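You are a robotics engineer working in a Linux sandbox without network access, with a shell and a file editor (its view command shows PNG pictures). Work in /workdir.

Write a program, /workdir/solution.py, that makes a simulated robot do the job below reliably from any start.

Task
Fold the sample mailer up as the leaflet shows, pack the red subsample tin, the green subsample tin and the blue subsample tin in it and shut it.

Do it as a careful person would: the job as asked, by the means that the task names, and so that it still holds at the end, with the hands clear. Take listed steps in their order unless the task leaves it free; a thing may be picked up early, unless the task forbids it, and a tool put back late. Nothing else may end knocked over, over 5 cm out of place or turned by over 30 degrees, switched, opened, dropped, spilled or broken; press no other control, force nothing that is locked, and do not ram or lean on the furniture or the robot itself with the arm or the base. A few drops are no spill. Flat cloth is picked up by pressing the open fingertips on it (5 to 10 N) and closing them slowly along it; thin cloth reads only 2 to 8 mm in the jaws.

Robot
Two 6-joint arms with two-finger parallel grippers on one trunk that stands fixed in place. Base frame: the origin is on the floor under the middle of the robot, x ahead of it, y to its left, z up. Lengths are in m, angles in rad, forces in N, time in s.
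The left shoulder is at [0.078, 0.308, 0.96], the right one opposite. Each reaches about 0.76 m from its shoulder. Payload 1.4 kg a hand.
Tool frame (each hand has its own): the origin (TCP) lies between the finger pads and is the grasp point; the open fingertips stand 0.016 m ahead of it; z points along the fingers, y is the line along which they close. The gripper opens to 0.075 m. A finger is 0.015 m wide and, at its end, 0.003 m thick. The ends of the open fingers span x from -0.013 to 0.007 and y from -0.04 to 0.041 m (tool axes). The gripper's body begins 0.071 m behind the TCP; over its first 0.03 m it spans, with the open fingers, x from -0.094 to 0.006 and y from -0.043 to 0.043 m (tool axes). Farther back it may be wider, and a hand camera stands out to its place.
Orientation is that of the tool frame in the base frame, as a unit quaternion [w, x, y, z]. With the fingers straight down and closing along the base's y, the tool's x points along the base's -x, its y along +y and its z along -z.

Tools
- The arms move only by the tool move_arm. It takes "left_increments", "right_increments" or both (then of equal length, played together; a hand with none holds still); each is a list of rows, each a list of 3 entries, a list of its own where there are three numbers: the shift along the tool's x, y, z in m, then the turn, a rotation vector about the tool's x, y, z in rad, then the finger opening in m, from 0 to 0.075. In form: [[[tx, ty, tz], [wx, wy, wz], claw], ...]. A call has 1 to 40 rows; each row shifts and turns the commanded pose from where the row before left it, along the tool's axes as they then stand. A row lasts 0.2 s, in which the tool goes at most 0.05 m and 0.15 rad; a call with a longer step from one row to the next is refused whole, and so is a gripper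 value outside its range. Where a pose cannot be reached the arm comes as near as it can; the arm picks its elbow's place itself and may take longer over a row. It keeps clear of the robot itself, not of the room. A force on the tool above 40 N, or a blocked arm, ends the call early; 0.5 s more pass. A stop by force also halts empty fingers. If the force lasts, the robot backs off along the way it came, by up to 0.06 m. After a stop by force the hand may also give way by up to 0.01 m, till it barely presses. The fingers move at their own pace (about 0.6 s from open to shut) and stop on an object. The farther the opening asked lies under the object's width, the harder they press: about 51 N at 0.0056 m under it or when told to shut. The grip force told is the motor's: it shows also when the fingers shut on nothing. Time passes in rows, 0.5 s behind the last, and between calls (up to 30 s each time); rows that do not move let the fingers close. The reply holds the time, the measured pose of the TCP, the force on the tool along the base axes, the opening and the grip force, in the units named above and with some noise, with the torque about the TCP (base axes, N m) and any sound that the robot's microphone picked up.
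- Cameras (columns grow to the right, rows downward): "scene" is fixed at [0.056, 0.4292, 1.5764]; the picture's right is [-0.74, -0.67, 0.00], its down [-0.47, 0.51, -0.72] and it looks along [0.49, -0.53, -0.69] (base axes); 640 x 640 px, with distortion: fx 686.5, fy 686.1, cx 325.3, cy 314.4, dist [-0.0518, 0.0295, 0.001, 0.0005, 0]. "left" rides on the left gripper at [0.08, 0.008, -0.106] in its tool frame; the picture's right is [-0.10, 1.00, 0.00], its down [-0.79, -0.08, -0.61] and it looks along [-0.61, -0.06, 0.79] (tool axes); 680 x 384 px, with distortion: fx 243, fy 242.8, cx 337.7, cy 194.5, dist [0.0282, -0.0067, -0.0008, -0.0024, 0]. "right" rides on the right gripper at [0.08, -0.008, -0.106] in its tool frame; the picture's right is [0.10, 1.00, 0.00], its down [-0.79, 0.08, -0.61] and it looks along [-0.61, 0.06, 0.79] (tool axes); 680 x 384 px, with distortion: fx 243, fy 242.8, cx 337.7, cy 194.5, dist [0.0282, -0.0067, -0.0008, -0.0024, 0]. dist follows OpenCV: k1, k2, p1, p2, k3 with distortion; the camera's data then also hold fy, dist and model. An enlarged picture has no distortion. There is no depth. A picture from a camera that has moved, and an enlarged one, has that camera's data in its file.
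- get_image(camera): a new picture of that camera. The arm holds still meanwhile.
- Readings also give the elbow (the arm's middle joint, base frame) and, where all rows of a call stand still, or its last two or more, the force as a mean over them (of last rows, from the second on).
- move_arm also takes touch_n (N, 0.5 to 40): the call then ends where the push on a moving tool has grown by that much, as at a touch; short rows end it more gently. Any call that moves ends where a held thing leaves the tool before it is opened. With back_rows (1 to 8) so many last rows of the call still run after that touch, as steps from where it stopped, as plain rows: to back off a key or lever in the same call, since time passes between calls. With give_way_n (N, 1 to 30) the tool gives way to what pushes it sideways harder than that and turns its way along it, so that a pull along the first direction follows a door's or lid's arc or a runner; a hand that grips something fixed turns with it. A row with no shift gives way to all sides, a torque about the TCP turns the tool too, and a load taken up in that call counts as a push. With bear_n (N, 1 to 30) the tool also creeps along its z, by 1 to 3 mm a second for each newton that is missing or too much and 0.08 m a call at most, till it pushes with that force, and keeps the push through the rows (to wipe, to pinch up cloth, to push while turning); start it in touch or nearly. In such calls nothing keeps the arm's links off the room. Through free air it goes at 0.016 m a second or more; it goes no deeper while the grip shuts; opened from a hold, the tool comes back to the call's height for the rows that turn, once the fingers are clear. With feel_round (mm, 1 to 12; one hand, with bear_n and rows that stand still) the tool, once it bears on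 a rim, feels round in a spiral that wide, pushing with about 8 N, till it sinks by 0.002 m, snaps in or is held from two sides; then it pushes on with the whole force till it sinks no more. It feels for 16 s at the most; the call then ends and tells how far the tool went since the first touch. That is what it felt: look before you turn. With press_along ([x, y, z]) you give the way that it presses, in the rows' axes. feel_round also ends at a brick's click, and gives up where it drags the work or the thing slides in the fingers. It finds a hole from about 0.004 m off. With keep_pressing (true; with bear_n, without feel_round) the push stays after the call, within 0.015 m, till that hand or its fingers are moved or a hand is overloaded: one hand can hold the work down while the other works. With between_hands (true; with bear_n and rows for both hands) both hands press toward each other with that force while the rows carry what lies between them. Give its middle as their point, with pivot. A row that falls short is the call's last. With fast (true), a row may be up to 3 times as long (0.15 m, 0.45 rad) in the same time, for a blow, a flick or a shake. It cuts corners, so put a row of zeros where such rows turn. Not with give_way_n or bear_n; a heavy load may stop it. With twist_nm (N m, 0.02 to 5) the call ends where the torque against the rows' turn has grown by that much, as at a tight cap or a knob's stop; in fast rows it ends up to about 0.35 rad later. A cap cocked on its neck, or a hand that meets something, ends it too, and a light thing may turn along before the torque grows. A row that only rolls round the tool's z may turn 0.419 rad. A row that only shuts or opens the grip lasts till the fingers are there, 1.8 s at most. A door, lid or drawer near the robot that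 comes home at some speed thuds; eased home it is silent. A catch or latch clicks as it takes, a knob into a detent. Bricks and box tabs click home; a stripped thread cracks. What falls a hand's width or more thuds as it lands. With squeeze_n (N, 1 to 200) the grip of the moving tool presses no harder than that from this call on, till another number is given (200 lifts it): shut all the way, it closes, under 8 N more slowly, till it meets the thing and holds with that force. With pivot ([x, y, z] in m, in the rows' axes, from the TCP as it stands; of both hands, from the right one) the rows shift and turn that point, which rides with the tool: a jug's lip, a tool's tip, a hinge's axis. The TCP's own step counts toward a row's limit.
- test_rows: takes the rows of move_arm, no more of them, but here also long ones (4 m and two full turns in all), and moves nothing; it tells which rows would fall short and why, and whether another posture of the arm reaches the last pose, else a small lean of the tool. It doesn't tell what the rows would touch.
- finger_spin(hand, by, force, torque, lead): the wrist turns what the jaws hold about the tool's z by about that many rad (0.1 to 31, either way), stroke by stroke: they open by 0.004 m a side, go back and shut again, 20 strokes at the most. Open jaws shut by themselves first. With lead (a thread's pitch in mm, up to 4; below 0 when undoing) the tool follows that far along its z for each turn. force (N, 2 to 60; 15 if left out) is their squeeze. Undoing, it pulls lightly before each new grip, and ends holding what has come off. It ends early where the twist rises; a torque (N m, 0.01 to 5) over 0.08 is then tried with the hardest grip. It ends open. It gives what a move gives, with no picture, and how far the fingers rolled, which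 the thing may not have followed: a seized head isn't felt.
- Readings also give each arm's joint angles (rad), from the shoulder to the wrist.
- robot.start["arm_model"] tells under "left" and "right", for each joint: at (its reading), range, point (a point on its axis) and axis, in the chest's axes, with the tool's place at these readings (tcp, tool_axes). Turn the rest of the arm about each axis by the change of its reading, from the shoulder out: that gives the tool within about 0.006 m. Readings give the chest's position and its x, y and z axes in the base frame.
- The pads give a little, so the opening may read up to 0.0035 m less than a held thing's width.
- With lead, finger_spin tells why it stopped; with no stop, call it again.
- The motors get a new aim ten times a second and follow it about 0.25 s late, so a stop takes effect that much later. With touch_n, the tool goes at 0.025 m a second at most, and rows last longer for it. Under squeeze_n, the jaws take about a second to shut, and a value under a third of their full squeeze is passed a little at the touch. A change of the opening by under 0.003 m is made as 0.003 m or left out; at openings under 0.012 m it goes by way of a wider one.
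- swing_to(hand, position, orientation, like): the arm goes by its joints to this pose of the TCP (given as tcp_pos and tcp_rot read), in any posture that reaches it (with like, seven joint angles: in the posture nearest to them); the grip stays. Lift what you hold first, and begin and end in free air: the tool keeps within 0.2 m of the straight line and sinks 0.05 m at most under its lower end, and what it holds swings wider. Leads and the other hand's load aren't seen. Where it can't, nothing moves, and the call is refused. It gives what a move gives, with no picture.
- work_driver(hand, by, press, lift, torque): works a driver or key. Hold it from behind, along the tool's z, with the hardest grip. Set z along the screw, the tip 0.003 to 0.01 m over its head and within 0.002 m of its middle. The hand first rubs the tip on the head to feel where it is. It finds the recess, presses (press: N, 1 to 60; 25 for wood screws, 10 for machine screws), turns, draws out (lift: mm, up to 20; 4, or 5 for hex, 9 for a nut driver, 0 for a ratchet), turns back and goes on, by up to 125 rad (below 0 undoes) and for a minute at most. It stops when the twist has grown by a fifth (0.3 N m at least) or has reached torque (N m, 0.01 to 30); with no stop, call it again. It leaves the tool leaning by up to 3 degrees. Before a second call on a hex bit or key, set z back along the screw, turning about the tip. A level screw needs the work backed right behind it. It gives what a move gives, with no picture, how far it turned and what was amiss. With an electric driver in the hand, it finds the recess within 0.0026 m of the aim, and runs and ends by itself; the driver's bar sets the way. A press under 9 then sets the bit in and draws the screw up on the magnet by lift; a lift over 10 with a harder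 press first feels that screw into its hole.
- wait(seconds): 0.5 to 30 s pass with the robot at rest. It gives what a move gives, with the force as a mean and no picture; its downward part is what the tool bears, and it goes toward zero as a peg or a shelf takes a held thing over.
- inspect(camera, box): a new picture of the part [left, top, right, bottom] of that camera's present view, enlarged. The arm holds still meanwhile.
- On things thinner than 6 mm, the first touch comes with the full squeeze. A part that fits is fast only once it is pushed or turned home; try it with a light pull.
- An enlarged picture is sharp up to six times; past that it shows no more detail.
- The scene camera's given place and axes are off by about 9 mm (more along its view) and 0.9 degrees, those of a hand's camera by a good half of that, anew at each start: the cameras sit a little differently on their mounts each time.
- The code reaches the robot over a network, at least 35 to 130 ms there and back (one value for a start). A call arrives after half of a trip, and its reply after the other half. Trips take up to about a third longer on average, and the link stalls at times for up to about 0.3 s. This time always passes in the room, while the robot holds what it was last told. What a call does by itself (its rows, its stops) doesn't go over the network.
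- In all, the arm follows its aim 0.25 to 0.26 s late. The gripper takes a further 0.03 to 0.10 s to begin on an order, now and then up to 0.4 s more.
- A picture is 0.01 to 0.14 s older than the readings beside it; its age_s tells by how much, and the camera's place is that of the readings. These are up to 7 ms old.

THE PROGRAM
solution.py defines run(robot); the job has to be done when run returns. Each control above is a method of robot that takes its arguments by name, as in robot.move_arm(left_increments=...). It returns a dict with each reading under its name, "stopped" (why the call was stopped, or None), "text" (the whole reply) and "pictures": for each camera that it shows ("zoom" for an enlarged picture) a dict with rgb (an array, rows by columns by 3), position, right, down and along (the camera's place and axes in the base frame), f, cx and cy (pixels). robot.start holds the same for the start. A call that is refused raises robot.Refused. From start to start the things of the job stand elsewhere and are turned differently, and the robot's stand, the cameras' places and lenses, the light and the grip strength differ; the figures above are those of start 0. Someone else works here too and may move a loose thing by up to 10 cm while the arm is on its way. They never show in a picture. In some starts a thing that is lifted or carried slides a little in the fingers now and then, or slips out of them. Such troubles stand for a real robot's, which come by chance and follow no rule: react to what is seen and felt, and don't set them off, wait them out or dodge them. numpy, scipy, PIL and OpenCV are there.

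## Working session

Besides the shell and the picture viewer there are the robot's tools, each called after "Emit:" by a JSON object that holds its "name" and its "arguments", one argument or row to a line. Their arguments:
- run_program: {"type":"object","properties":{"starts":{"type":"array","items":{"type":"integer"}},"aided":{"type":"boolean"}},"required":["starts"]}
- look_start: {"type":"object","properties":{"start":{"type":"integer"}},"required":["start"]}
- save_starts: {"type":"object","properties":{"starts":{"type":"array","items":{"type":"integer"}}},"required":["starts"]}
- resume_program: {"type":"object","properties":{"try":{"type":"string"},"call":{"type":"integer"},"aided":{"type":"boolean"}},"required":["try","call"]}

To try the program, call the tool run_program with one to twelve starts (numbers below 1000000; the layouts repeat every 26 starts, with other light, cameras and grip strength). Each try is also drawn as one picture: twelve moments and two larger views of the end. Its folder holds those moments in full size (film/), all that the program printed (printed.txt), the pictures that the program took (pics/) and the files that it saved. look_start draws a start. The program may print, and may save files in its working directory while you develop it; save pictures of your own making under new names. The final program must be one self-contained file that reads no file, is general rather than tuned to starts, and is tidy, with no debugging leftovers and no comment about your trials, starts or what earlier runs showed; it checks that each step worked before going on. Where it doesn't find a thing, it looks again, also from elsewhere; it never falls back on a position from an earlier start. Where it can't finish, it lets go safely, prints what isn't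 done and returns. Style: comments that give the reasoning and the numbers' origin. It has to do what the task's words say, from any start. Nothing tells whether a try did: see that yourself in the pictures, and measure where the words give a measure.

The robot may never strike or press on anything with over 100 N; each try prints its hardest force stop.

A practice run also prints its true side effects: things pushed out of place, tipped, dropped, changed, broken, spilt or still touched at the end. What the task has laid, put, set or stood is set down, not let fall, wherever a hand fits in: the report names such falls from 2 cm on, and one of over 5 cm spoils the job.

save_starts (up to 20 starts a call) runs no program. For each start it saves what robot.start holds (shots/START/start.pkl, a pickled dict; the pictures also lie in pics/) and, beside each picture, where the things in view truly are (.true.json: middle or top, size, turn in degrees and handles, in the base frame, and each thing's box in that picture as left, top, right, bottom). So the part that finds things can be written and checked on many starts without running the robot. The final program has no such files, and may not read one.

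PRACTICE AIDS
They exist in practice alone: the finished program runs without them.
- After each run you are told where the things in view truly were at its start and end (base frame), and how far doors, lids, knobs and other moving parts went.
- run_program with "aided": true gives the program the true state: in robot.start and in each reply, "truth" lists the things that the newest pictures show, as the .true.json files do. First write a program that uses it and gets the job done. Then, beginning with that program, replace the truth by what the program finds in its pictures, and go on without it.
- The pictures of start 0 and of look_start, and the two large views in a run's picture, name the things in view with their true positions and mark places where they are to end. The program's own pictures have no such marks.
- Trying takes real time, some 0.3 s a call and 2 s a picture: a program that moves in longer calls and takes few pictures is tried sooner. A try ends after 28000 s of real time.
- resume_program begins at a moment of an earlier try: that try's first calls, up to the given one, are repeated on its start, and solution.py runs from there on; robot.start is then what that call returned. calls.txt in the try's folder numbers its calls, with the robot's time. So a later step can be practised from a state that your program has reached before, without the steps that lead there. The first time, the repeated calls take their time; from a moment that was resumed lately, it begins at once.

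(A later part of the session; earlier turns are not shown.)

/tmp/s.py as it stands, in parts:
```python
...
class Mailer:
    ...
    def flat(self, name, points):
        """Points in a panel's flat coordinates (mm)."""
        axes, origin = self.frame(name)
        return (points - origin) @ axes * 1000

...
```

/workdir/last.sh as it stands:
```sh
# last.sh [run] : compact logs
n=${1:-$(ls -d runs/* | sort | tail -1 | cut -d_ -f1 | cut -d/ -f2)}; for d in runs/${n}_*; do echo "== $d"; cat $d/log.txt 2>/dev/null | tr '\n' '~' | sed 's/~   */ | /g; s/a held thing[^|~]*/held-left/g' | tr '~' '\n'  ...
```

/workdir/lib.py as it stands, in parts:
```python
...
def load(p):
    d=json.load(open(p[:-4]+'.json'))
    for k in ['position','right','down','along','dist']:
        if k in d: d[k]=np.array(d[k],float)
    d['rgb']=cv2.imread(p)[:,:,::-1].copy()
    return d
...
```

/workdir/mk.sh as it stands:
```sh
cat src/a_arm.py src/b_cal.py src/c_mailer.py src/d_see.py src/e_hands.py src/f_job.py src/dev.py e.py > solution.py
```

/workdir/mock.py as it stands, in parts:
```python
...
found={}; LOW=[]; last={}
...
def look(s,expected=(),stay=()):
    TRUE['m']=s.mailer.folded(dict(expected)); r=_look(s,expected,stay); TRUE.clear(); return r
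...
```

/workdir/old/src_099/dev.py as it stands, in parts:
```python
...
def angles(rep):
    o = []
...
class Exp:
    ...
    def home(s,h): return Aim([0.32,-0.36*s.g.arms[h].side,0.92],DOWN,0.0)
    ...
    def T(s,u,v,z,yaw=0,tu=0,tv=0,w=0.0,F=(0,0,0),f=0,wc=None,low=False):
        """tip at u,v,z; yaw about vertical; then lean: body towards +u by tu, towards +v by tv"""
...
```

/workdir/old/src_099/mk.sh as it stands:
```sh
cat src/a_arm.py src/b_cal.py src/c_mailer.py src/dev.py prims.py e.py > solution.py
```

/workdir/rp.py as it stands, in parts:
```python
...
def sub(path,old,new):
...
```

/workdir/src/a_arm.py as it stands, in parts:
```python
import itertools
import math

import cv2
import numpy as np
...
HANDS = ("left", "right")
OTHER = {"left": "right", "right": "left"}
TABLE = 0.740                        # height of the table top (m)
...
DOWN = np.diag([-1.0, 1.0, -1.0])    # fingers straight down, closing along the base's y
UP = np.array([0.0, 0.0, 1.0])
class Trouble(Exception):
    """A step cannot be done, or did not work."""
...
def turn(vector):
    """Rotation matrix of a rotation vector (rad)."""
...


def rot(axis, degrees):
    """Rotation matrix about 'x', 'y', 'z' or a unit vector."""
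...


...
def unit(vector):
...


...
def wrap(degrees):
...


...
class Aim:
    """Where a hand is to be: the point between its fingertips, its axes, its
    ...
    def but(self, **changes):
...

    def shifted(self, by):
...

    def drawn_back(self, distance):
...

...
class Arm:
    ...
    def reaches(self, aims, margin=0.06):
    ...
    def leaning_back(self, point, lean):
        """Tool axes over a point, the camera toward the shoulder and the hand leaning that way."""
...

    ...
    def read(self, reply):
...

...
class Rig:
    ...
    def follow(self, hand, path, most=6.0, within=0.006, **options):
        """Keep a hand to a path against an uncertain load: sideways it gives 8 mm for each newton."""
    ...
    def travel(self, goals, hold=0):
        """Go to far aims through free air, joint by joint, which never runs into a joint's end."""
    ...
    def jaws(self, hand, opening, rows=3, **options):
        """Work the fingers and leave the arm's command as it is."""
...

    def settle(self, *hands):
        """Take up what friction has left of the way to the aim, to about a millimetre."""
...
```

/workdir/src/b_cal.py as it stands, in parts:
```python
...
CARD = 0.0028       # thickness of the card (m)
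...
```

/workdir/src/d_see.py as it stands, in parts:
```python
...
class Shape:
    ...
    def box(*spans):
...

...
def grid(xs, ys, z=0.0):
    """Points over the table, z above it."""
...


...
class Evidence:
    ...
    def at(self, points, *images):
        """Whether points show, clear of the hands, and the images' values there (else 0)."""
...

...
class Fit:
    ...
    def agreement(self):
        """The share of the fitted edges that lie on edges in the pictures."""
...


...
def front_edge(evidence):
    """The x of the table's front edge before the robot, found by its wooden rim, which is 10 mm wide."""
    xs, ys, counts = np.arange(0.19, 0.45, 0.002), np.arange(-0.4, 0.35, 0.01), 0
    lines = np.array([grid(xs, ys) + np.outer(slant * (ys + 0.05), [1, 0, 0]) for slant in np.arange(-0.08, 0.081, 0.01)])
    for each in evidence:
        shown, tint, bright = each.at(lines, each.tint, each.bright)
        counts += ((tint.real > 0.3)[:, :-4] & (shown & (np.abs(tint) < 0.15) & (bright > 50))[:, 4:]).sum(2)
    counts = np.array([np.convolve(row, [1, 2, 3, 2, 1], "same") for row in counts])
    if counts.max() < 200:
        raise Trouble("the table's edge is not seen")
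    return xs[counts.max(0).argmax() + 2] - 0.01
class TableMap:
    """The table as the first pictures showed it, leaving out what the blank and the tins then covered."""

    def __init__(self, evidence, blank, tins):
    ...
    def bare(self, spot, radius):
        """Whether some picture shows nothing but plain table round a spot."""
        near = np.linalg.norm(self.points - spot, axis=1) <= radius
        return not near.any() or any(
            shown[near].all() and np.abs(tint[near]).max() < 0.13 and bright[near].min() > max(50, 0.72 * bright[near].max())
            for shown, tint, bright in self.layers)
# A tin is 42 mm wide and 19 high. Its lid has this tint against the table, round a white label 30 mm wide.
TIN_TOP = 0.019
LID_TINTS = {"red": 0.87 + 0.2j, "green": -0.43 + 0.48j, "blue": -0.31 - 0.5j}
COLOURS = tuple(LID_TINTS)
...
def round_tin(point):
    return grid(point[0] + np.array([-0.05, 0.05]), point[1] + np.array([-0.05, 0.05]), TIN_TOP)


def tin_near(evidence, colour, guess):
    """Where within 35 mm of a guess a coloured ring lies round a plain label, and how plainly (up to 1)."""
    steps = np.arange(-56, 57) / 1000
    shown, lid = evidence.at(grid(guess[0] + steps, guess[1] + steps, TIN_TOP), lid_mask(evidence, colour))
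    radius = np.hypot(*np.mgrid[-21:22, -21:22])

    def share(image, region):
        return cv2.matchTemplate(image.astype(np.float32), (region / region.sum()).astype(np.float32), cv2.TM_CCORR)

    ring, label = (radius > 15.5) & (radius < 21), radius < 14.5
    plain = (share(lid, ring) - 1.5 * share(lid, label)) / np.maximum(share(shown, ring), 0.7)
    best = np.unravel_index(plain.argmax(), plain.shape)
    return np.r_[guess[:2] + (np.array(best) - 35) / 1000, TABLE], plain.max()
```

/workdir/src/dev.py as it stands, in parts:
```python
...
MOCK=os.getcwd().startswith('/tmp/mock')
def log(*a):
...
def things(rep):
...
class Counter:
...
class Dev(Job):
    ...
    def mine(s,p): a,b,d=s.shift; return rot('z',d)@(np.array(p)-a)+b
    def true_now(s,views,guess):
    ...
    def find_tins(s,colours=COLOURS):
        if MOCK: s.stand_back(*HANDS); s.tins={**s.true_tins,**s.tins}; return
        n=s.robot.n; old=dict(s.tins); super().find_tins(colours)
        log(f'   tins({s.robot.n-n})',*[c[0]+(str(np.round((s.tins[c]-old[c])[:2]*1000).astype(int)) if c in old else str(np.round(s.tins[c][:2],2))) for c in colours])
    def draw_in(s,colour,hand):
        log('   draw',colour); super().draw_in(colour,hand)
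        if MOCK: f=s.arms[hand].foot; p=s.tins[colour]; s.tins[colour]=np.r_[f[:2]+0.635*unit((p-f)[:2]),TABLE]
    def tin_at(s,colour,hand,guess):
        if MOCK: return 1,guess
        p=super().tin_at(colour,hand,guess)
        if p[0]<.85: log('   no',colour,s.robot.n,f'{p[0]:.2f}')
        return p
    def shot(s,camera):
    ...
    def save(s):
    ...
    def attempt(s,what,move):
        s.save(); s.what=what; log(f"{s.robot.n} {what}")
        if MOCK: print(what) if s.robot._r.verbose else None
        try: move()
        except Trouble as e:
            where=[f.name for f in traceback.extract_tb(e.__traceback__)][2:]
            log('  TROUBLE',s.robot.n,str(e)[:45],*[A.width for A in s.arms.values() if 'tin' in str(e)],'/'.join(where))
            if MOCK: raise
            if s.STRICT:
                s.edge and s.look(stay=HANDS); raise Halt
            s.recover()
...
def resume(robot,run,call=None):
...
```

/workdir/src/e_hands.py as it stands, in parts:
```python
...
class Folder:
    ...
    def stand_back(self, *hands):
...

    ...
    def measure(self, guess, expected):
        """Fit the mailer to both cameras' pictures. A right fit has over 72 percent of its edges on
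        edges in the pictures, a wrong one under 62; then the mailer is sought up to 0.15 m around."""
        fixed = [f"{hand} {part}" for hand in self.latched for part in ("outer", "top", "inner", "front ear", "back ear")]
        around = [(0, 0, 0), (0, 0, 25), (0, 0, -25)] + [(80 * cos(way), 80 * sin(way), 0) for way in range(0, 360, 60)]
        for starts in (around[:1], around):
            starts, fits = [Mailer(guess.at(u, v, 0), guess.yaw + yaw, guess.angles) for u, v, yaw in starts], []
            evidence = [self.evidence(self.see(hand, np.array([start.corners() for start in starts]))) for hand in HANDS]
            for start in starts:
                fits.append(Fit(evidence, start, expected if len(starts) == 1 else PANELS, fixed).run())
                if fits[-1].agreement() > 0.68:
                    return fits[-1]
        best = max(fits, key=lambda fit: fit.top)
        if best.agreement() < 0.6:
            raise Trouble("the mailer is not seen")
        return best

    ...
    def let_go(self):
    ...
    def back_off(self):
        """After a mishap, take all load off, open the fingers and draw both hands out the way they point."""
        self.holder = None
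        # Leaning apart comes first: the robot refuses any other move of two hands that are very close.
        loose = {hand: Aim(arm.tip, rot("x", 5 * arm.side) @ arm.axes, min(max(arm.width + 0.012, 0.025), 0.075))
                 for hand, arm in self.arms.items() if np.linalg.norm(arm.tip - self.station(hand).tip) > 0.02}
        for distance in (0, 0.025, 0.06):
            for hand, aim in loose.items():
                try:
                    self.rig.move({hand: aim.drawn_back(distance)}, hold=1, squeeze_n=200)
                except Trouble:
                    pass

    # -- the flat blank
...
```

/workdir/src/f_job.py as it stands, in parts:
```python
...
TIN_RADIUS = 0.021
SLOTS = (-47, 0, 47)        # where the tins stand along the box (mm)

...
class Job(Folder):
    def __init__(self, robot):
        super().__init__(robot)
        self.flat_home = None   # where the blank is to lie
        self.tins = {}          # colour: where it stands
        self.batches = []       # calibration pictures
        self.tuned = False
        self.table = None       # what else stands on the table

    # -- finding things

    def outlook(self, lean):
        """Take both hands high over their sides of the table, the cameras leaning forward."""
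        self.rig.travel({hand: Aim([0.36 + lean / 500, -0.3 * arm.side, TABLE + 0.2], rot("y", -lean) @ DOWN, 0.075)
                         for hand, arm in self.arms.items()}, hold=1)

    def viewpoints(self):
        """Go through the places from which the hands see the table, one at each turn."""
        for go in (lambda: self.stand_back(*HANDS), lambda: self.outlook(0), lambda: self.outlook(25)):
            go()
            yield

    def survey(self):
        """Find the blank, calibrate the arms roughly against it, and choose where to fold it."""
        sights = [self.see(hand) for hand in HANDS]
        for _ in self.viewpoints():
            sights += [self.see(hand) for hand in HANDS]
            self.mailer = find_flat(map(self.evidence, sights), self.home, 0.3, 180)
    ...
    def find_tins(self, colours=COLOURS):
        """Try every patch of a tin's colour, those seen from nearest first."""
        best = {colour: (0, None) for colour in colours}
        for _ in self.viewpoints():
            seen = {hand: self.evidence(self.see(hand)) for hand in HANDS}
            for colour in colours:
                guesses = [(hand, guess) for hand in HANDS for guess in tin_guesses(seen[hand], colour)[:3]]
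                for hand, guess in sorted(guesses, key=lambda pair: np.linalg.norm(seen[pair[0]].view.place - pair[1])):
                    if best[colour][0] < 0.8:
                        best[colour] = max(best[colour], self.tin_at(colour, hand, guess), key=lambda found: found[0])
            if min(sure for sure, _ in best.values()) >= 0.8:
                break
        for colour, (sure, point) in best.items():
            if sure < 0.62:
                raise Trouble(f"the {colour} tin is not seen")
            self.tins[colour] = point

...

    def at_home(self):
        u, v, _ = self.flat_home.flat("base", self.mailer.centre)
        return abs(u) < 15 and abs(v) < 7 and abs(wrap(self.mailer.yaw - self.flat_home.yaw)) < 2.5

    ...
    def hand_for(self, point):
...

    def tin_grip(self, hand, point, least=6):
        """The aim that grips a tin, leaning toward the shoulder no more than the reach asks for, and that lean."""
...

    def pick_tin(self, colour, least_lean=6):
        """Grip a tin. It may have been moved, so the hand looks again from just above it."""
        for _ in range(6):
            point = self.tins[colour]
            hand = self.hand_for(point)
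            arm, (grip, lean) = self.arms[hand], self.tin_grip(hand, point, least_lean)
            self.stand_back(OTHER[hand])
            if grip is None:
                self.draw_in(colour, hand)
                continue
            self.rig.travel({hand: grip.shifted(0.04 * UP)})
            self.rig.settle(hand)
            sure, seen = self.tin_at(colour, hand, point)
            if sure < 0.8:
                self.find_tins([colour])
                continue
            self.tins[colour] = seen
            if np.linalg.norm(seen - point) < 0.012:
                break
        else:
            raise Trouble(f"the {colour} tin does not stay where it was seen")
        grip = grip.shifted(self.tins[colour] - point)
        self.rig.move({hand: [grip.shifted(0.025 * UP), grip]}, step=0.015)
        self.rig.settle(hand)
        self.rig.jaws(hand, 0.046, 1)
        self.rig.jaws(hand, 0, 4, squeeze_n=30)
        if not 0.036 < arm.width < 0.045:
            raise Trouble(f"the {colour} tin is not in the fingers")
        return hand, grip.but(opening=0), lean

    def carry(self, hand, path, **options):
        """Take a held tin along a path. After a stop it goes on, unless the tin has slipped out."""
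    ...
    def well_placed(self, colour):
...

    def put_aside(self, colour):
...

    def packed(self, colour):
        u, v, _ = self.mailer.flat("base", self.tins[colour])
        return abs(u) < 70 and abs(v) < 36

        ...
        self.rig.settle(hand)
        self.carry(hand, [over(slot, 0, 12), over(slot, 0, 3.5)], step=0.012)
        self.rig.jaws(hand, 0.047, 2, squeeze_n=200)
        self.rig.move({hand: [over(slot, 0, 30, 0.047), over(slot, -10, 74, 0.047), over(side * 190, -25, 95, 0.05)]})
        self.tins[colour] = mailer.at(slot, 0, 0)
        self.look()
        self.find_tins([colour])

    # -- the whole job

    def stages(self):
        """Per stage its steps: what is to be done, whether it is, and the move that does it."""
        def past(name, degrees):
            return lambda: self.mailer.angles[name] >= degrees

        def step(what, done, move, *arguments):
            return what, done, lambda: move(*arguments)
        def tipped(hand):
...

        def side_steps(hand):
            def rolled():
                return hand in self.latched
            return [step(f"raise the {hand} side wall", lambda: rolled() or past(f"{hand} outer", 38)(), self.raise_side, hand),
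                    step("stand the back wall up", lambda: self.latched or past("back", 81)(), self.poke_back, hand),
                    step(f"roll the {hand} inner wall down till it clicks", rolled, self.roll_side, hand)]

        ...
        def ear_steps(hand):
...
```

```bash
cd /workdir && cp -r src old/src_123 && python3 - <<'E'
from rp import sub
S='src/d_see.py'; J='src/f_job.py'; H='src/e_hands.py'
sub(S,'''    return xs[counts.max(0).argmax() + 2] - 0.01
class TableMap:''','''    return xs[counts.max(0).argmax() + 2] - 0.01


class TableMap:''')
sub(S,'''self.layers)
# A tin''','''self.layers)


# A tin''')
sub(S,'''    return grid(point[0] + np.array([-0.05, 0.05]), point[1] + np.array([-0.05, 0.05]), TIN_TOP)''',
'''    """A square round the lid of a tin that stands at this point."""
    return point + np.array([[x, y, TIN_TOP] for x in (-0.05, 0.05) for y in (-0.05, 0.05)])''')
sub(S,'guess[1] + steps, TIN_TOP), lid_mask','guess[1] + steps, guess[2] - TABLE + TIN_TOP), lid_mask')
sub(S,'''    return np.r_[guess[:2] + (np.array(best) - 35) / 1000, TABLE], plain.max()''','''    return guess + np.r_[np.array(best) - 35, 0] / 1000, plain.max()''')
sub(H,'A right fit has over 72 percent','A right fit has over 75 percent')
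sub(H,'a wrong one under 62; then','a wrong one mostly under 62; then')
sub(H,'agreement() > 0.68','agreement() > 0.72')
s=open(J).read()
a=s.index('    def draw_in(');b=s.index('    def pick_tin(')
s=s[:a]+'''    def drag_tin(self, colour, hand, touch, way, way_in, way_out):
        """Press the shut fingertips on a tin's lid and slide it along."""
        self.rig.travel({hand: way_in[0]})
        self.rig.move({hand: [*way_in[1:], touch.shifted(0.006 * UP)]})
        self.rig.settle(hand)
        self.rig.move({hand: [touch, touch.but(push=-5 * UP)]}, step=0.005)
        self.rig.follow(hand, [touch.shifted(way).but(push=-5 * UP + 1.5 * unit(way))], most=3, within=0.003, step=0.008)
        self.rig.move({hand: [touch.shifted(way), touch.shifted(way + 0.01 * UP), *way_out]})
        self.tins[colour] = self.tins[colour] + way
        self.find_tins([colour])

    def draw_in(self, colour, hand):
        """Fetch a tin that stands too far to be gripped. With its camera aside the hand can lean further."""
        arm, point = self.arms[hand], self.tins[colour]
        inward = (arm.foot - point) * [1, 1, 0]
        way = inward * (1 - 0.635 / np.linalg.norm(inward))
        for lean, short in ((46, 0), (52, 0), (58, 0), (58, 0.006), (64, 0.006), (64, 0.012), (70, 0.014)):
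            touch = Aim(point + short * unit(inward) + (TIN_TOP + 0.002) * UP,
                        arm.leaning_back(point, lean) @ rot("z", -arm.side * 90), 0)
            above = touch.shifted(0.025 * UP + 0.02 * unit(inward))
            if arm.reaches([above, touch], 0.045):
                clear = touch.shifted(0.05 * UP + way)
                return self.drag_tin(colour, hand, touch, way, [clear, above], [clear])
        raise Trouble(f"the {colour} tin stands out of reach")

    def draw_clear(self, colour, hand):
        """Fetch a tin that has fallen too close to the box to be gripped."""
        mailer, side, point = self.mailer, self.arms[hand].side, self.tins[colour]
        u, v, _ = mailer.flat("base", point)
        touch = Aim(point + (TIN_TOP + 0.002) * UP, mailer.hand(0, side * 38), 0)
        way = mailer.at(side * 205, np.clip(v, -20, 100), 0) - point
        self.drag_tin(colour, hand, touch, way, [touch.shifted(way + 0.05 * UP), touch.shifted(0.02 * UP)],
                      [touch.shifted(way + 0.05 * UP)])

    def seat_tin(self, colour, hand):
        """Slide a tin that is in the box, but not in a slot, to the nearest free one."""
        mailer, side, point = self.mailer, self.arms[hand].side, self.tins[colour]
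        u, _, _ = mailer.flat("base", point)
        way = mailer.at(self.eased(min(self.free_slots(), key=lambda slot: abs(slot - u))), 2, 2.8) - point
        touch = Aim(point + (TIN_TOP + 0.001) * UP, mailer.hand(side * 90, side * 12), 0)
        outside = touch.but(tip=mailer.at(side * 190, -25, 95))
        self.drag_tin(colour, hand, touch, way, [outside, touch.shifted(0.06 * UP), touch.shifted(0.02 * UP)],
                      [touch.shifted(way + 0.06 * UP), outside])

'''+s[b:]
a=s.index('    def packed(');b=s.index('    # -- the whole job')
s=s[:a]+'''    def in_box(self, point):
        u, v, _ = self.mailer.flat("base", point)
        return bool(self.latched) and abs(u) < 85 and abs(v) < 48

    def packed(self, colour):
        """Whether a tin stands in a slot, where the wings and the tuck flap pass it."""
        u, v, _ = self.mailer.flat("base", self.tins[colour])
        return self.in_box(self.tins[colour]) and min(abs(u - slot) for slot in SLOTS) < 7 and v > -14

    def room(self, u):
        """How far a place along the box is from the packed tins, up to the slots' pitch (mm)."""
        return min([abs(u - self.mailer.flat("base", self.tins[colour])[0]) for colour in COLOURS if self.packed(colour)]
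                   + [SLOTS[-1]])

    def free_slots(self):
        return [slot for slot in SLOTS if self.room(slot) > 21]

    def eased(self, slot):
        """A slot's place, shifted off the neighbours that crowd it."""
        return max(range(slot - 4, slot + 5), key=lambda u: self.room(u) - 0.1 * abs(u - slot))

    def pack(self, colour):
        """Do what brings a tin nearer to its place in the box."""
        if self.holder:
            self.let_go()
        point = self.tins[colour]
        hand, (u, v, _) = self.hand_for(point), self.mailer.flat("base", point)
        self.stand_back(OTHER[hand])
        if self.in_box(point):
            self.seat_tin(colour, hand)
        elif abs(u) < 170 and v < 130:
            self.draw_clear(colour, hand)
        elif self.tin_grip(hand, point)[1] > 26:
            self.put_aside(colour)
        else:
            self.set_in(colour)

    def set_in(self, colour):
        """Set a tin down in the box. Each hand fills its slots from the farthest, so no tin passes over another."""
        hand, grip, lean = self.pick_tin(colour)
        arm = self.arms[hand]
        mailer, side = self.look(stay=[hand]), arm.side
        waiting = sum(not self.packed(other) and self.hand_for(point) == hand for other, point in self.tins.items())
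        slot = self.eased(self.free_slots()[::-side][:waiting][-1])
        axes, held = mailer.hand(side * 90, side * lean), np.zeros(3)

        def over(u, v, z, opening=0.0):
            return Aim(mailer.at(u, v, z + 10) + 0.003 * axes[:, 2] - held, axes, opening)

        # Round the lid's wing before the hand turns, and low for as long as can be, lest the tin slip out.
        u, v, _ = mailer.flat("base", grip.tip)
        way = [mailer.at(side * max(side * u, 225), v, 42), mailer.at(side * 225, -30, 42)]
        self.carry(hand, [grip.shifted(0.032 * UP), *(Aim(tip, arm.leaning_back(tip, lean), 0) for tip in way),
                          over(side * 190, -25, 45), over(side * 150, -20, 74), over(slot, -10, 72), over(slot, -4, 45),
                          over(slot, 0, 27)])
        self.rig.settle(hand)
        # The tin may have slid along the pads.
        middle = arm.tip - 0.003 * axes[:, 2] - 0.01 * UP
        sure, seen = self.tin_at(colour, hand, middle)
        if sure > 0.62:
            held = mailer.axes[:, 0] * np.clip((seen - middle) @ mailer.axes[:, 0], -0.015, 0.015)
        for z in (23, 8, 3.5):
            self.carry(hand, [over(slot, 0, z)], step=0.008)
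            self.rig.settle(hand)
        self.rig.jaws(hand, 0.047, 2, squeeze_n=200)
        self.rig.move({hand: [over(slot, 0, 30, 0.047), over(slot, -10, 74, 0.047), over(side * 190, -25, 95, 0.05)]})
        self.tins[colour] = mailer.at(slot, 0, 2.8)
        self.look()
        self.find_tins([colour])

'''+s[b:]
open(J,'w').write(s)
sub(J,'SLOTS = (-47, 0, 47) ','SLOTS = (-46, 0, 46) ')
sub(J,'''                        best[colour] = max(best[colour], self.tin_at(colour, hand, guess), key=lambda found: found[0])''',
'''                        found = self.tin_at(colour, hand, guess + CARD * UP * self.in_box(guess))
                        best[colour] = max(best[colour], found, key=lambda each: each[0])''')
sub(J,'''    def outlook(self, lean):
        """Take both hands high over their sides of the table, the cameras leaning forward."""
        self.rig.travel({hand: Aim([0.36 + lean / 500, -0.3 * arm.side, TABLE + 0.2], rot("y", -lean) @ DOWN, 0.075)
                         for hand, arm in self.arms.items()}, hold=1)

    def viewpoints(self):
        """Go through the places from which the hands see the table, one at each turn."""
        for go in (lambda: self.stand_back(*HANDS), lambda: self.outlook(0), lambda: self.outlook(25)):
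            go()
            yield
''','''    def viewpoints(self):
        """Take the hands to the places from which they see the table, one at each turn: their
        stations, then high over their sides, then leaning forward, and last looking into the box."""
        self.stand_back(*HANDS)
        yield
        for aim in (lambda side: Aim([0.36, -0.3 * side, TABLE + 0.2], DOWN, 0.075),
                    lambda side: Aim([0.41, -0.3 * side, TABLE + 0.2], rot("y", -25) @ DOWN, 0.075),
                    lambda side: Aim(self.home.at(side * 170, -10, 160), self.home.hand(side * 90, side * 10), 0.075)):
            self.rig.travel({hand: aim(arm.side) for hand, arm in self.arms.items()}, hold=1)
            yield
''')
sub(J,"        self.table = None       # what else stands on the table\n","        self.table = None       # what else stands on the table\n        self.tries = Counter()  # how often each step has been tried\n".replace('Counter()','{}       '))
s=open(J).read()
a=s.index('        def side_steps(');
s=s[:a]+'''        def ear_steps(hand, walls=("back", "front"), degrees=68):
            # Once the side wall stands, it keeps the ears in.
            return [step(f"fold the {hand} {wall} ear in",
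                         lambda name=f"{hand} {wall} ear": past(name, degrees)() or past(f"{hand} outer", 38)(),
                         self.fold_ear, hand, wall) for wall in walls]

        def side_steps(hand):
            return ear_steps(hand, degrees=55) + [
                step(f"raise the {hand} side wall", past(f"{hand} outer", 38), self.raise_side, hand),
                step("stand the back wall up", lambda: self.latched or past("back", 81)(), self.poke_back, hand),
                step(f"roll the {hand} inner wall down till it clicks", lambda: hand in self.latched, self.roll_side, hand)]

        def wing_steps(hand):
            return [step(f"crease the {hand} wing", past(f"{hand} wing", 40), self.crack_wing, hand),
                    step(f"fold the {hand} wing in", past(f"{hand} wing", 91), self.fold_wing, hand)]

        def back_wall_up():
            # With its ears folded it can no longer be overbent, so a first result under 84 degrees is bettered.
            return past("back", 90 - 6 * self.tries.get("raise the back wall", 0))()

        return [
            [step("find the mailer and the tins", lambda: self.edge is not None, self.survey)],
            [*(step(f"put the {colour} tin aside", lambda colour=colour: self.well_placed(colour), self.put_aside, colour)
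               for colour in COLOURS),
             step("slide the blank within reach", self.at_home, self.slide_home),
             step("calibrate the arms", lambda: self.tuned, self.tune)],
            [step("slide the blank back", lambda: self.at_home(3), self.slide_home),
             *(step(f"crease the {hand} side flap", tipped(hand), self.pry_side, hand) for hand in HANDS)],
            [step("crease the front wall", past("front", 4), self.pry_front),
             step("crease the back wall", past("back", 20), self.crack_back),
             step("raise the front wall", past("front", 40), self.raise_front),
             step("raise the back wall", back_wall_up, self.raise_back)],
            ear_steps("right"), ear_steps("left"), side_steps("left"), side_steps("right"),
            [step("open the lid wide", lambda: self.mailer.angles["lid"] < -10, self.bend_lid_back, "right")],
            [step(f"pack the {colour} tin", lambda colour=colour: self.packed(colour), self.pack, colour)
             for colour in COLOURS],
            wing_steps("right"), wing_steps("left"),
            [step("fold the tuck flap", past("tuck", 40), self.crack_tuck, "left")],
            # By itself the lid rests at 52 degrees at most: lower down, its hidden tuck flap is holding it.
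            [step("crease the lid", past("lid", 26), self.crease_lid),
             step("put the tuck flap inside the front wall", past("lid", 58), self.tuck_in),
             step("press the lid shut", past("lid", 87), self.press_lid)]]

    def work_through(self, steps):
        """Do the first step that is not done, and look again, till all are done."""
        while True:
            what, _, move = next((step for step in steps if not step[1]()), (None,) * 3)
            if what is None:
                return
            self.tries[what] = self.tries.get(what, 0) + 1
            if self.tries[what] > (8 if "tin" in what else 5):      # a tin may slip out time and again
                raise Trouble(f"cannot {what}")
            self.attempt(what, move)

    def attempt(self, what, move):
        try:
            move()
        except (Trouble, self.robot.Refused):
            self.recover()

    def make_safe(self):
        """Set down a tin that is still in the fingers, and take both hands off the work."""
        for hand, arm in self.arms.items():
            if arm.aim.opening == 0 and 0.036 < arm.width < 0.045:
                with suppress(Trouble, self.robot.Refused):
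                    self.rig.move({hand: arm.aim.but(tip=[*arm.aim.tip[:2], TABLE + 0.012])}, step=0.01, touch_n=10)
        self.back_off()

    def recover(self):
        """Let go and find the mailer again, if need be from elsewhere."""
        self.make_safe()
        if self.edge is None:
            return
        for _ in range(2):
            try:
                for _ in self.viewpoints():
                    with suppress(Trouble):
                        self.look(stay=HANDS)
                        return
            except (Trouble, self.robot.Refused):
                self.back_off()
        raise Trouble("the mailer is not found again")
'''
open(J,'w').write(s)
sub(J,'''    def at_home(self):
        u, v, _ = self.flat_home.flat("base", self.mailer.centre)
        return abs(u) < 15 and abs(v) < 7 and abs(wrap(self.mailer.yaw - self.flat_home.yaw)) < 2.5''',
'''    def at_home(self, leeway=1):
        u, v, _ = self.flat_home.flat("base", self.mailer.centre)
        return max(abs(u) / 15, abs(v) / 7, abs(wrap(self.mailer.yaw - self.flat_home.yaw)) / 2.5) < leeway''')
sub('src/a_arm.py','import math\n','import math\nfrom contextlib import suppress\n')
sub(H,'''                try:
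                    self.rig.move({hand: aim.drawn_back(distance)}, hold=1, squeeze_n=200)
                except Trouble:
                    pass''','''                with suppress(Trouble, self.robot.Refused):
                    self.rig.move({hand: aim.drawn_back(distance)}, hold=1, squeeze_n=200)''')
D='src/dev.py'
sub(D,"        if p[0]<.85: log('   no',colour,s.robot.n,f'{p[0]:.2f}')","        if guess[2]>TABLE+.01: log('   held',f'{p[0]:.2f}',np.round(s.mailer.axes.T@(p[1]-guess)*1000).astype(int)[:2])\n        elif p[0]<.8: log('   no',colour,s.robot.n,f'{p[0]:.2f}')")
sub(D,"        if MOCK: s.stand_back(*HANDS); s.tins","        if MOCK: list(s.viewpoints()) if s.stage in(0,9) else 0; s.stand_back(*HANDS); s.tins")
sub(D,'''        if MOCK: f=s.arms[hand].foot; p=s.tins[colour]; s.tins[colour]=np.r_[f[:2]+0.635*unit((p-f)[:2]),TABLE]\n''','')
sub(D,"else str(np.round(s.tins[c][:2],2))) for c in colours])","else str(np.round(s.tins[c][:2],2))) for c in colours],*([f'@{np.round(s.mailer.flat(\"base\",s.tins[c])[:2]).astype(int)}' for c in colours if s.in_box(s.tins[c])]))")
sub(D,"        except Trouble as e:\n            where","        except (Trouble,s.robot.Refused) as e:\n            where")
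E
sh mk.sh; python3 mock.py 1,13,17 c 2>&1 | grep -v -E "crack_|raise_|fold_|roll_|pry|tuck|crease|bend|poke|press_lid|slide|tune"; grep -n -E "pack the|crease the right wing" runs/123_start53/log.txt
```

```text
1 ok calls 459 time 1016 rows 3294 pics 100
    put_aside>put_aside:l ymax 0.423
    pack>pack/let_go:l front 0, left front ear 8, left top 4, left inner 4, left outer 9
    pack>pick_tin/travel:l ymax 0.553
    pack>set_in/pick_tin:l ymax 0.553
    pack>pack/set_in:l lid 7
    pack>set_in/carry:r lid 9
    pack>pack/set_in:r lid 7
13 ok calls 460 time 1009 rows 3257 pics 100
    put_aside>put_aside/carry:l shelf 18
    pack>pack/let_go:l front 0, left front ear 8, left top 4, left inner 4, left outer 9
    pack>set_in/pick_tin:l shelf 18
    pack>pack/set_in:l lid 7
    pack>set_in/carry:r lid 9
    pack>pack/set_in:r lid 7
17 ok calls 465 time 1014 rows 3269 pics 96
    pack>pack/let_go:l front 0, left front ear 7, left top 4, left inner 4, left outer 9
    pack>pack/set_in:l lid 6
    pack>pack/set_in:r lid 7
65:501 pack the red tin
72:532 pack the green tin
76:555 pack the blue tin
80:578 crease the right wing
```

```bash
cd /workdir && cat > e.py <<'E'
def run(robot):
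    j=resume(robot,'123_start53',501)
    def tell():
        j.look(); ts=things(j.robot.last)+j.shot('left').truth
        T=j.true_now([j.shot('right'),j.shot('left')],j.mailer)[0]
        log('   true',*{str(np.round(T.flat('base',j.mine(t['centre']))).astype(int)) for t in ts if 'tin' in t['name']})
    j.attempt('red',lambda:j.pack('red')); tell()
    def spoil(c,u,v):
        m=j.mailer; p=j.tins[c]; hand=j.hand_for(p); side=j.arms[hand].side
        way=m.at(u,v,2.8)-p; touch=Aim(p+(TIN_TOP+.001)*UP,m.hand(side*90,side*12),0); out=touch.but(tip=m.at(side*190,-25,95))
        j.drag_tin(c,hand,touch,way,[out,touch.shifted(.06*UP),touch.shifted(.02*UP)],[touch.shifted(way+.06*UP),out])
    j.attempt('spoil',lambda:spoil('red',-20,-27)); tell()
    for _ in range(3):
        if not j.packed('red'): j.attempt('fix',lambda:j.pack('red')); tell()
    def near(c):
        m=j.mailer; p=j.tins[c]; hand=j.hand_for(p); side=j.arms[hand].side
        way=m.at(side*120,-15,0)-p; touch=Aim(p+(TIN_TOP+.002)*UP,m.hand(0,side*38),0)
        j.drag_tin(c,hand,touch,way,[touch.shifted(.05*UP),touch.shifted(.02*UP)],[touch.shifted(way+.02*UP),touch.shifted(.05*UP+way+side*.06*m.axes[:,0])])
    j.attempt('near',lambda:near('blue')); tell()
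    for _ in range(3):
        if not j.packed('blue'): j.attempt('fix',lambda:j.pack('blue')); tell()
    j.go(9); tell()
E
sh mk.sh
```

```text
(no output)
```

Emit:
{"name": "resume_program", "arguments": {
  "try": "123_start53",
  "call": 501,
  "aided": true
}}

```text
start 53: the program ran to its end; ended at 1286 s after 358 calls; force stops 1, the hardest at 40 N; side effects: none; picture: runs/124_start53/film.png
truly, at the start (base frame, m): sample mailer middle [0.463, 0.139, 0.741], turned -122.0 degrees; subsample tin middle [0.721, 0.241, 0.749], turned -27.0 degrees; sample mailer inside top [0.466, 0.137, 0.743], turned -122.0 degrees; subsample tin middle [0.544, 0.466, 0.749], turned 164.0 degrees; subsample tin middle [0.571, -0.214, 0.749], turned 26.0 degrees; sample mailer right inner wall middle [0.364, -0.019, 0.741], turned to -0.0 degrees (shut 90.0, open 0.0); sample mailer right wall top middle [0.381, 0.008, 0.741], turned to -0.0 degrees (shut 90.0, open 0.0); sample mailer right front ear middle [0.336, 0.086, 0.741], turned to -0.0 degrees (shut 90.0, open 0.0); sample mailer right outer wall middle [0.398, 0.035, 0.741], turned to -0.0 degrees (shut 90.0, open 0.0); sample mailer front wall middle [0.395, 0.182, 0.741], turned to 0.0 degrees (shut 90.0, open 0.0); sample mailer left front ear middle [0.455, 0.277, 0.741], turned to -0.0 degrees (shut 90.0, open 0.0); sample mailer right back ear middle [0.47, 0.002, 0.741], turned to 0.0 degrees (shut 90.0, open 0.0); sample mailer left outer wall middle [0.528, 0.243, 0.741], turned to -0.0 degrees (shut 90.0, open 0.0); sample mailer left wall top middle [0.545, 0.271, 0.741], turned to -0.0 degrees (shut 90.0, open 0.0); sample mailer right lid wing middle [0.544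, -0.033, 0.741], turned to 0.0 degrees (shut 90.0, open 0.0); sample mailer left inner wall middle [0.562, 0.297, 0.741], turned to -0.0 degrees (shut 90.0, open 0.0)
truly, at the end (base frame, m): sample mailer middle [0.446, -0.139, 0.741], turned -87.0 degrees; subsample tin middle [0.472, -0.139, 0.752], turned -101.0 degrees; sample mailer inside top [0.45, -0.139, 0.743], turned -87.0 degrees; subsample tin middle [0.439, -0.097, 0.752], turned -20.0 degrees; subsample tin middle [0.448, -0.187, 0.752], turned 117.0 degrees; sample mailer right wall top middle [0.45, -0.229, 0.8], turned to 84.3 degrees (shut 90.0, open 0.0); sample mailer right front ear middle [0.42, -0.23, 0.769], turned to 89.4 degrees (shut 90.0, open 0.0); sample mailer right outer wall middle [0.45, -0.232, 0.771], turned to 89.5 degrees (shut 90.0, open 0.0); sample mailer right lid wing middle [0.524, -0.238, 0.845], turned to -5.4 degrees (shut 90.0, open 0.0); sample mailer right inner wall middle [0.449, -0.225, 0.772], turned to 95.0 degrees (shut 90.0, open 0.0); sample mailer right back ear middle [0.479, -0.228, 0.769], turned to 89.4 degrees (shut 90.0, open 0.0); sample mailer front wall middle [0.394, -0.141, 0.77], turned to 89.5 degrees (shut 90.0, open 0.0); sample mailer lid middle [0.518, -0.136, 0.845], turned to -23.1 degrees (shut 90.0, open 0.0); sample mailer tuck flap middle [0.548, -0.134, 0.914], turned to -0.1 degrees (shut 90.0, open 0.0); sample mailer back wall middle [0.497, -0.137, 0.771], turned to 89.2 degrees (shut 90.0, open 0.0); sample mailer left wall top middle [0.442, -0.049, 0.8], turned to 78.1 degrees (shut 90.0, open 0.0)
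truly, parts that move: sample mailer right inner wall turns from 90 (shut) to 0 (open) degrees: -0 at the start, -0 to 111.4 on the way, 95 at the end; sample mailer right wall top turns from 90 (shut) to 0 (open) degrees: -0 at the start, -0.6 to 85.6 on the way, 84.3 at the end; sample mailer right front ear turns from 90 (shut) to 0 (open) degrees: -0 at the start, -0 to 139.5 on the way, 89.4 at the end; sample mailer right outer wall turns from 90 (shut) to 0 (open) degrees: -0 at the start, -0.2 to 90.5 on the way, 89.5 at the end; sample mailer front wall turns from 90 (shut) to 0 (open) degrees: 0 at the start, 0 to 102.9 on the way, 89.5 at the end; sample mailer left front ear turns from 90 (shut) to 0 (open) degrees: -0 at the start, -0 to 134.8 on the way, 89.5 at the end; sample mailer right back ear turns from 90 (shut) to 0 (open) degrees: 0 at the start, -72.7 to 135.5 on the way, 89.4 at the end; sample mailer left outer wall turns from 90 (shut) to 0 (open) degrees: -0 at the start, -0.1 to 90.5 on the way, 89.6 at the end
```

```bash
cd /workdir && sh last.sh 124 420
```

```text
== runs/124_start53
501 red | 507 M-2,-0,2     | 518 M-1,0,2     | held 0.78 [1 1] | 536 M-2,-0,2     | no red 539 0.17 | tins(4) r[-2  3] @[-2 -2] | 542 M-2,-0,2     | true [-505   80    8] [-1 -2 11] [244 131   8]
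545 spoil | no red 556 0.14 | no red 557 0.75 | tins(6) r[ 3 -1] @[-19 -24] | 560 M-3,-1,2     | true [-505   80    8] [-19 -25  11] [244 131   8]
563 fix | no red 576 0.17 | tins(5) r[ 7 -2] @[2 9] | 579 M-3,-1,2     | true [-505   80    8] [244 131   8] [ 2  9 11]
582 near | tins(4) b[-6  1] | 597 M-2,-0,2     | true [-505   80    8] [119 -22   8] [ 2  9 11]
600 fix | tins(4) b[ 0 -2] | 615 M-2,-1,2     | true [207 -22   8] [-505   80    8] [ 2  9 11]
618 fix | 628 M-2,-0,1     | held 0.83 [-6  0] | 646 M-2,-1,2     | no blue 649 0.63 | tins(4) b[-3 -5] @[52 -3] | 652 M-2,-1,2     | true [52 -3 11] [-505   80    8] [ 2  9 11]
655 pack the green tin | 666 M-1,-0,2     | held 0.48 [-13   0] | 684 M85,15,5     | tins(3) g[-1 11]
687 pack the red tin | no red 700 0.16 | no red 701 0.11 | tins(6) r[   0 -215] @[10  6]
702 pack the red tin | no red 713 0.16 | tins(5) r[ 1 -1] @[1 3]
714 pack the green tin | tins(4) g[-7 56]
727 pack the green tin | 738 M103,13,0     | held 0.46 [2 0] | STOP 752 row 2 (left hand): force at 40 N (the reading | TROUBLE 752 stopped in row 2 (left hand): the force on th pack/set_in/jaws/send | 758 M101,10,1    
758 pack the red tin | no red 767 0.15 | tins(5) r[ 0 -1] @[1 2]
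768 pack the green tin | no green 772 0.00 | tins(4) g[   2 -236] @[-41  -5] | no green 780 0.66 | tins(4) g[3 0] @[-41  -2] | no green 787 0.65 | tins(4) g[3 0] @[-41   2] | no green 795 0.67 | tins(4) g[4 1] @[-42   5] | no green 803 0.76 | tins(4) g[ 7 -2] @[-41  13] | no green 810 0.63 | tins(4) g[1 0] @[-41  14] | TROUBLE 814 the green tin does not stay where it was seen 0.0196 0.0204 pack/set_in/pick_tin | 816 
816 pack the red tin | no red 829 0.15 | tins(5) r[24  3] @[ 2 27]
830 pack the blue tin | tins(4) b[ 17 -15] @[65 19]
843 pack the blue tin | tins(4) b[-2 -1] @[50  0]
DONE
MB 156 calls 854 pics 134 time 1284 real 186 | 856 M102,33,9     | true [48  0 11] [-42  -5  11] [ 1 26 11]
```

```bash
cd /workdir && cat pic.py | head -20; python3 - <<'E'
import pickle,numpy as np
for m in pickle.load(open('runs/124_start53/moves.pkl','rb')):
    if 655<=m['call']<=684: print(m['call'],m['h'][0],m['by'],np.round(m['at'],3),np.round(m['tip']*1000),np.round(m['F']))
E
ls runs/124_start53/pics | tail -5; grep -n -E "^(1[5-8][0-9]|6[5-8][0-9]) " runs/124_start53/calls.txt | grep -E "inspect|image" | head -20
```

```text
"""python3 pic.py run call[,call..] [width] : pictures of the looks that ended at these calls"""
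import sys,glob,pickle
from PIL import Image,ImageDraw
d=glob.glob('runs/'+sys.argv[1]+'*')[0]; D=pickle.load(open(d+'/data.pkl','rb')); W=int(sys.argv[3]) if len(sys.argv)>3 else 600
fs=sorted((f for f in glob.glob(d+'/pics/*.png') if not f.split('/')[-1].startswith('000_')),key=lambda p:int(p.split('/')[-1].split('_')[0]))
rows=[]
for c in map(int,sys.argv[2].split(',')):
    e=min(D,key=lambda e:abs(e['call']-c)); ix=[v[0] for v in e['views']][:3]
    if ix[-1]+1<len(fs) and 'scene' in fs[ix[-1]+1]: ix.append(ix[-1]+1)
    row=[]
    for i in ix:
        im=Image.open(fs[i]).convert('RGB')
        if 'scene' in fs[i]: im=im.crop((130,230,530,456))
        im=im.resize((W,W*384//680),Image.LANCZOS).point(lambda v:int(255*(v/255)**0.8)); ImageDraw.Draw(im).text((4,4),f"{e['call']} {e['what']}",fill=(255,255,0)); row.append(im)
    rows.append(row)
M=Image.new('RGB',(W*max(map(len,rows)),W*384//680*len(rows)))
for j,r in enumerate(rows):
    for i,im in enumerate(r): M.paste(im,(i*W,j*(W*384//680)))
M.save('v/m.png')
656 l ['pick_tin', 'travel'] [0.537 0.469 0.787] [-0.  7.  3.] [-6. -3.  0.]
660 l ['set_in', 'pick_tin'] [0.539 0.471 0.747] [-10.  -1.  -6.] [10.  3.  5.]
667 l ['set_in', 'carry'] [0.423 0.018 0.774] [-6.  9. -6.] [-6.  5.  4.]
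671 l ['set_in', 'carry'] [0.423 0.018 0.77 ] [ 1.  3. -2.] [1. 1. 4.]
674 l ['set_in', 'carry'] [0.423 0.018 0.755] [-0.  1.  9.] [-0.  2.  8.]
677 l ['set_in', 'carry'] [0.423 0.018 0.751] [2. 0. 4.] [ 2. -0.  8.]
681 l ['pack', 'set_in'] [0.409 0.162 0.842] [-2. -1. -5.] [ 6. -3. -0.]
682 l ['stand_back', 'travel'] [0.35  0.225 0.925] [-3. -1. -2.] [ 6. -1.  2.]
916_left.png
917_right.json
917_right.png
918_left.json
918_left.png
154:154 265.6 s inspect
155:155 265.7 s inspect
166:166 291.8 s inspect
167:167 291.9 s inspect
650:650 1035.7 s inspect
651:651 1035.8 s inspect
652:652 1035.8 s inspect
653:653 1036.7 s get_image
654:654 1036.8 s get_image
655:655 1036.9 s get_image
659:659 1041.7 s inspect
665:665 1047.6 s inspect
666:666 1047.7 s inspect
670:670 1058.0 s inspect
683:683 1073.6 s inspect
684:684 1073.7 s inspect
685:685 1074.8 s get_image
686:686 1075.0 s get_image
687:687 1075.1 s inspect
```

```bash
cd /workdir && cat > pc.py <<'E'
"""python3 pc.py run_start call,call,.. [width] [cols]: the pictures taken at these calls"""
import sys,glob
from PIL import Image,ImageDraw
d=glob.glob('runs/'+sys.argv[1]+'*')[0]; W=int(sys.argv[3]) if len(sys.argv)>3 else 440; C=int(sys.argv[4]) if len(sys.argv)>4 else 3
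calls=[int(l.split()[0]) for l in open(d+'/calls.txt') if l.split()[-1] in('inspect','get_image')]
fs=sorted((f for f in glob.glob(d+'/pics/*.png') if not f.split('/')[-1].startswith('000_')),key=lambda p:int(p.split('/')[-1].split('_')[0]))
by=dict(zip(calls[::-1],fs[::-1])); want=[min(by,key=lambda c:abs(c-int(x))) for x in sys.argv[2].split(',')]; H=W*384//680
M=Image.new('RGB',(W*min(C,len(want)),H*-(-len(want)//C)))
for i,c in enumerate(want):
    im=Image.open(by[c]).convert('RGB'); im.thumbnail((W,H),Image.LANCZOS); im=im.point(lambda v:int(255*(v/255)**0.8)); ImageDraw.Draw(im).text((4,4),str(c),fill=(255,255,0)); M.paste(im,(i%C*W,i//C*H))
M.save('v/m.png')
E
grep -E "^(52[0-9]|63[0-9]|74[0-9]) " runs/124_start53/calls.txt | grep -E "inspect|image" | tr '\n' ' '; python3 pc.py 124_start53 522,632,659,665,670,683
```

```text
522 903.9 s inspect 632 1017.6 s inspect 742 1144.6 s inspect 
```

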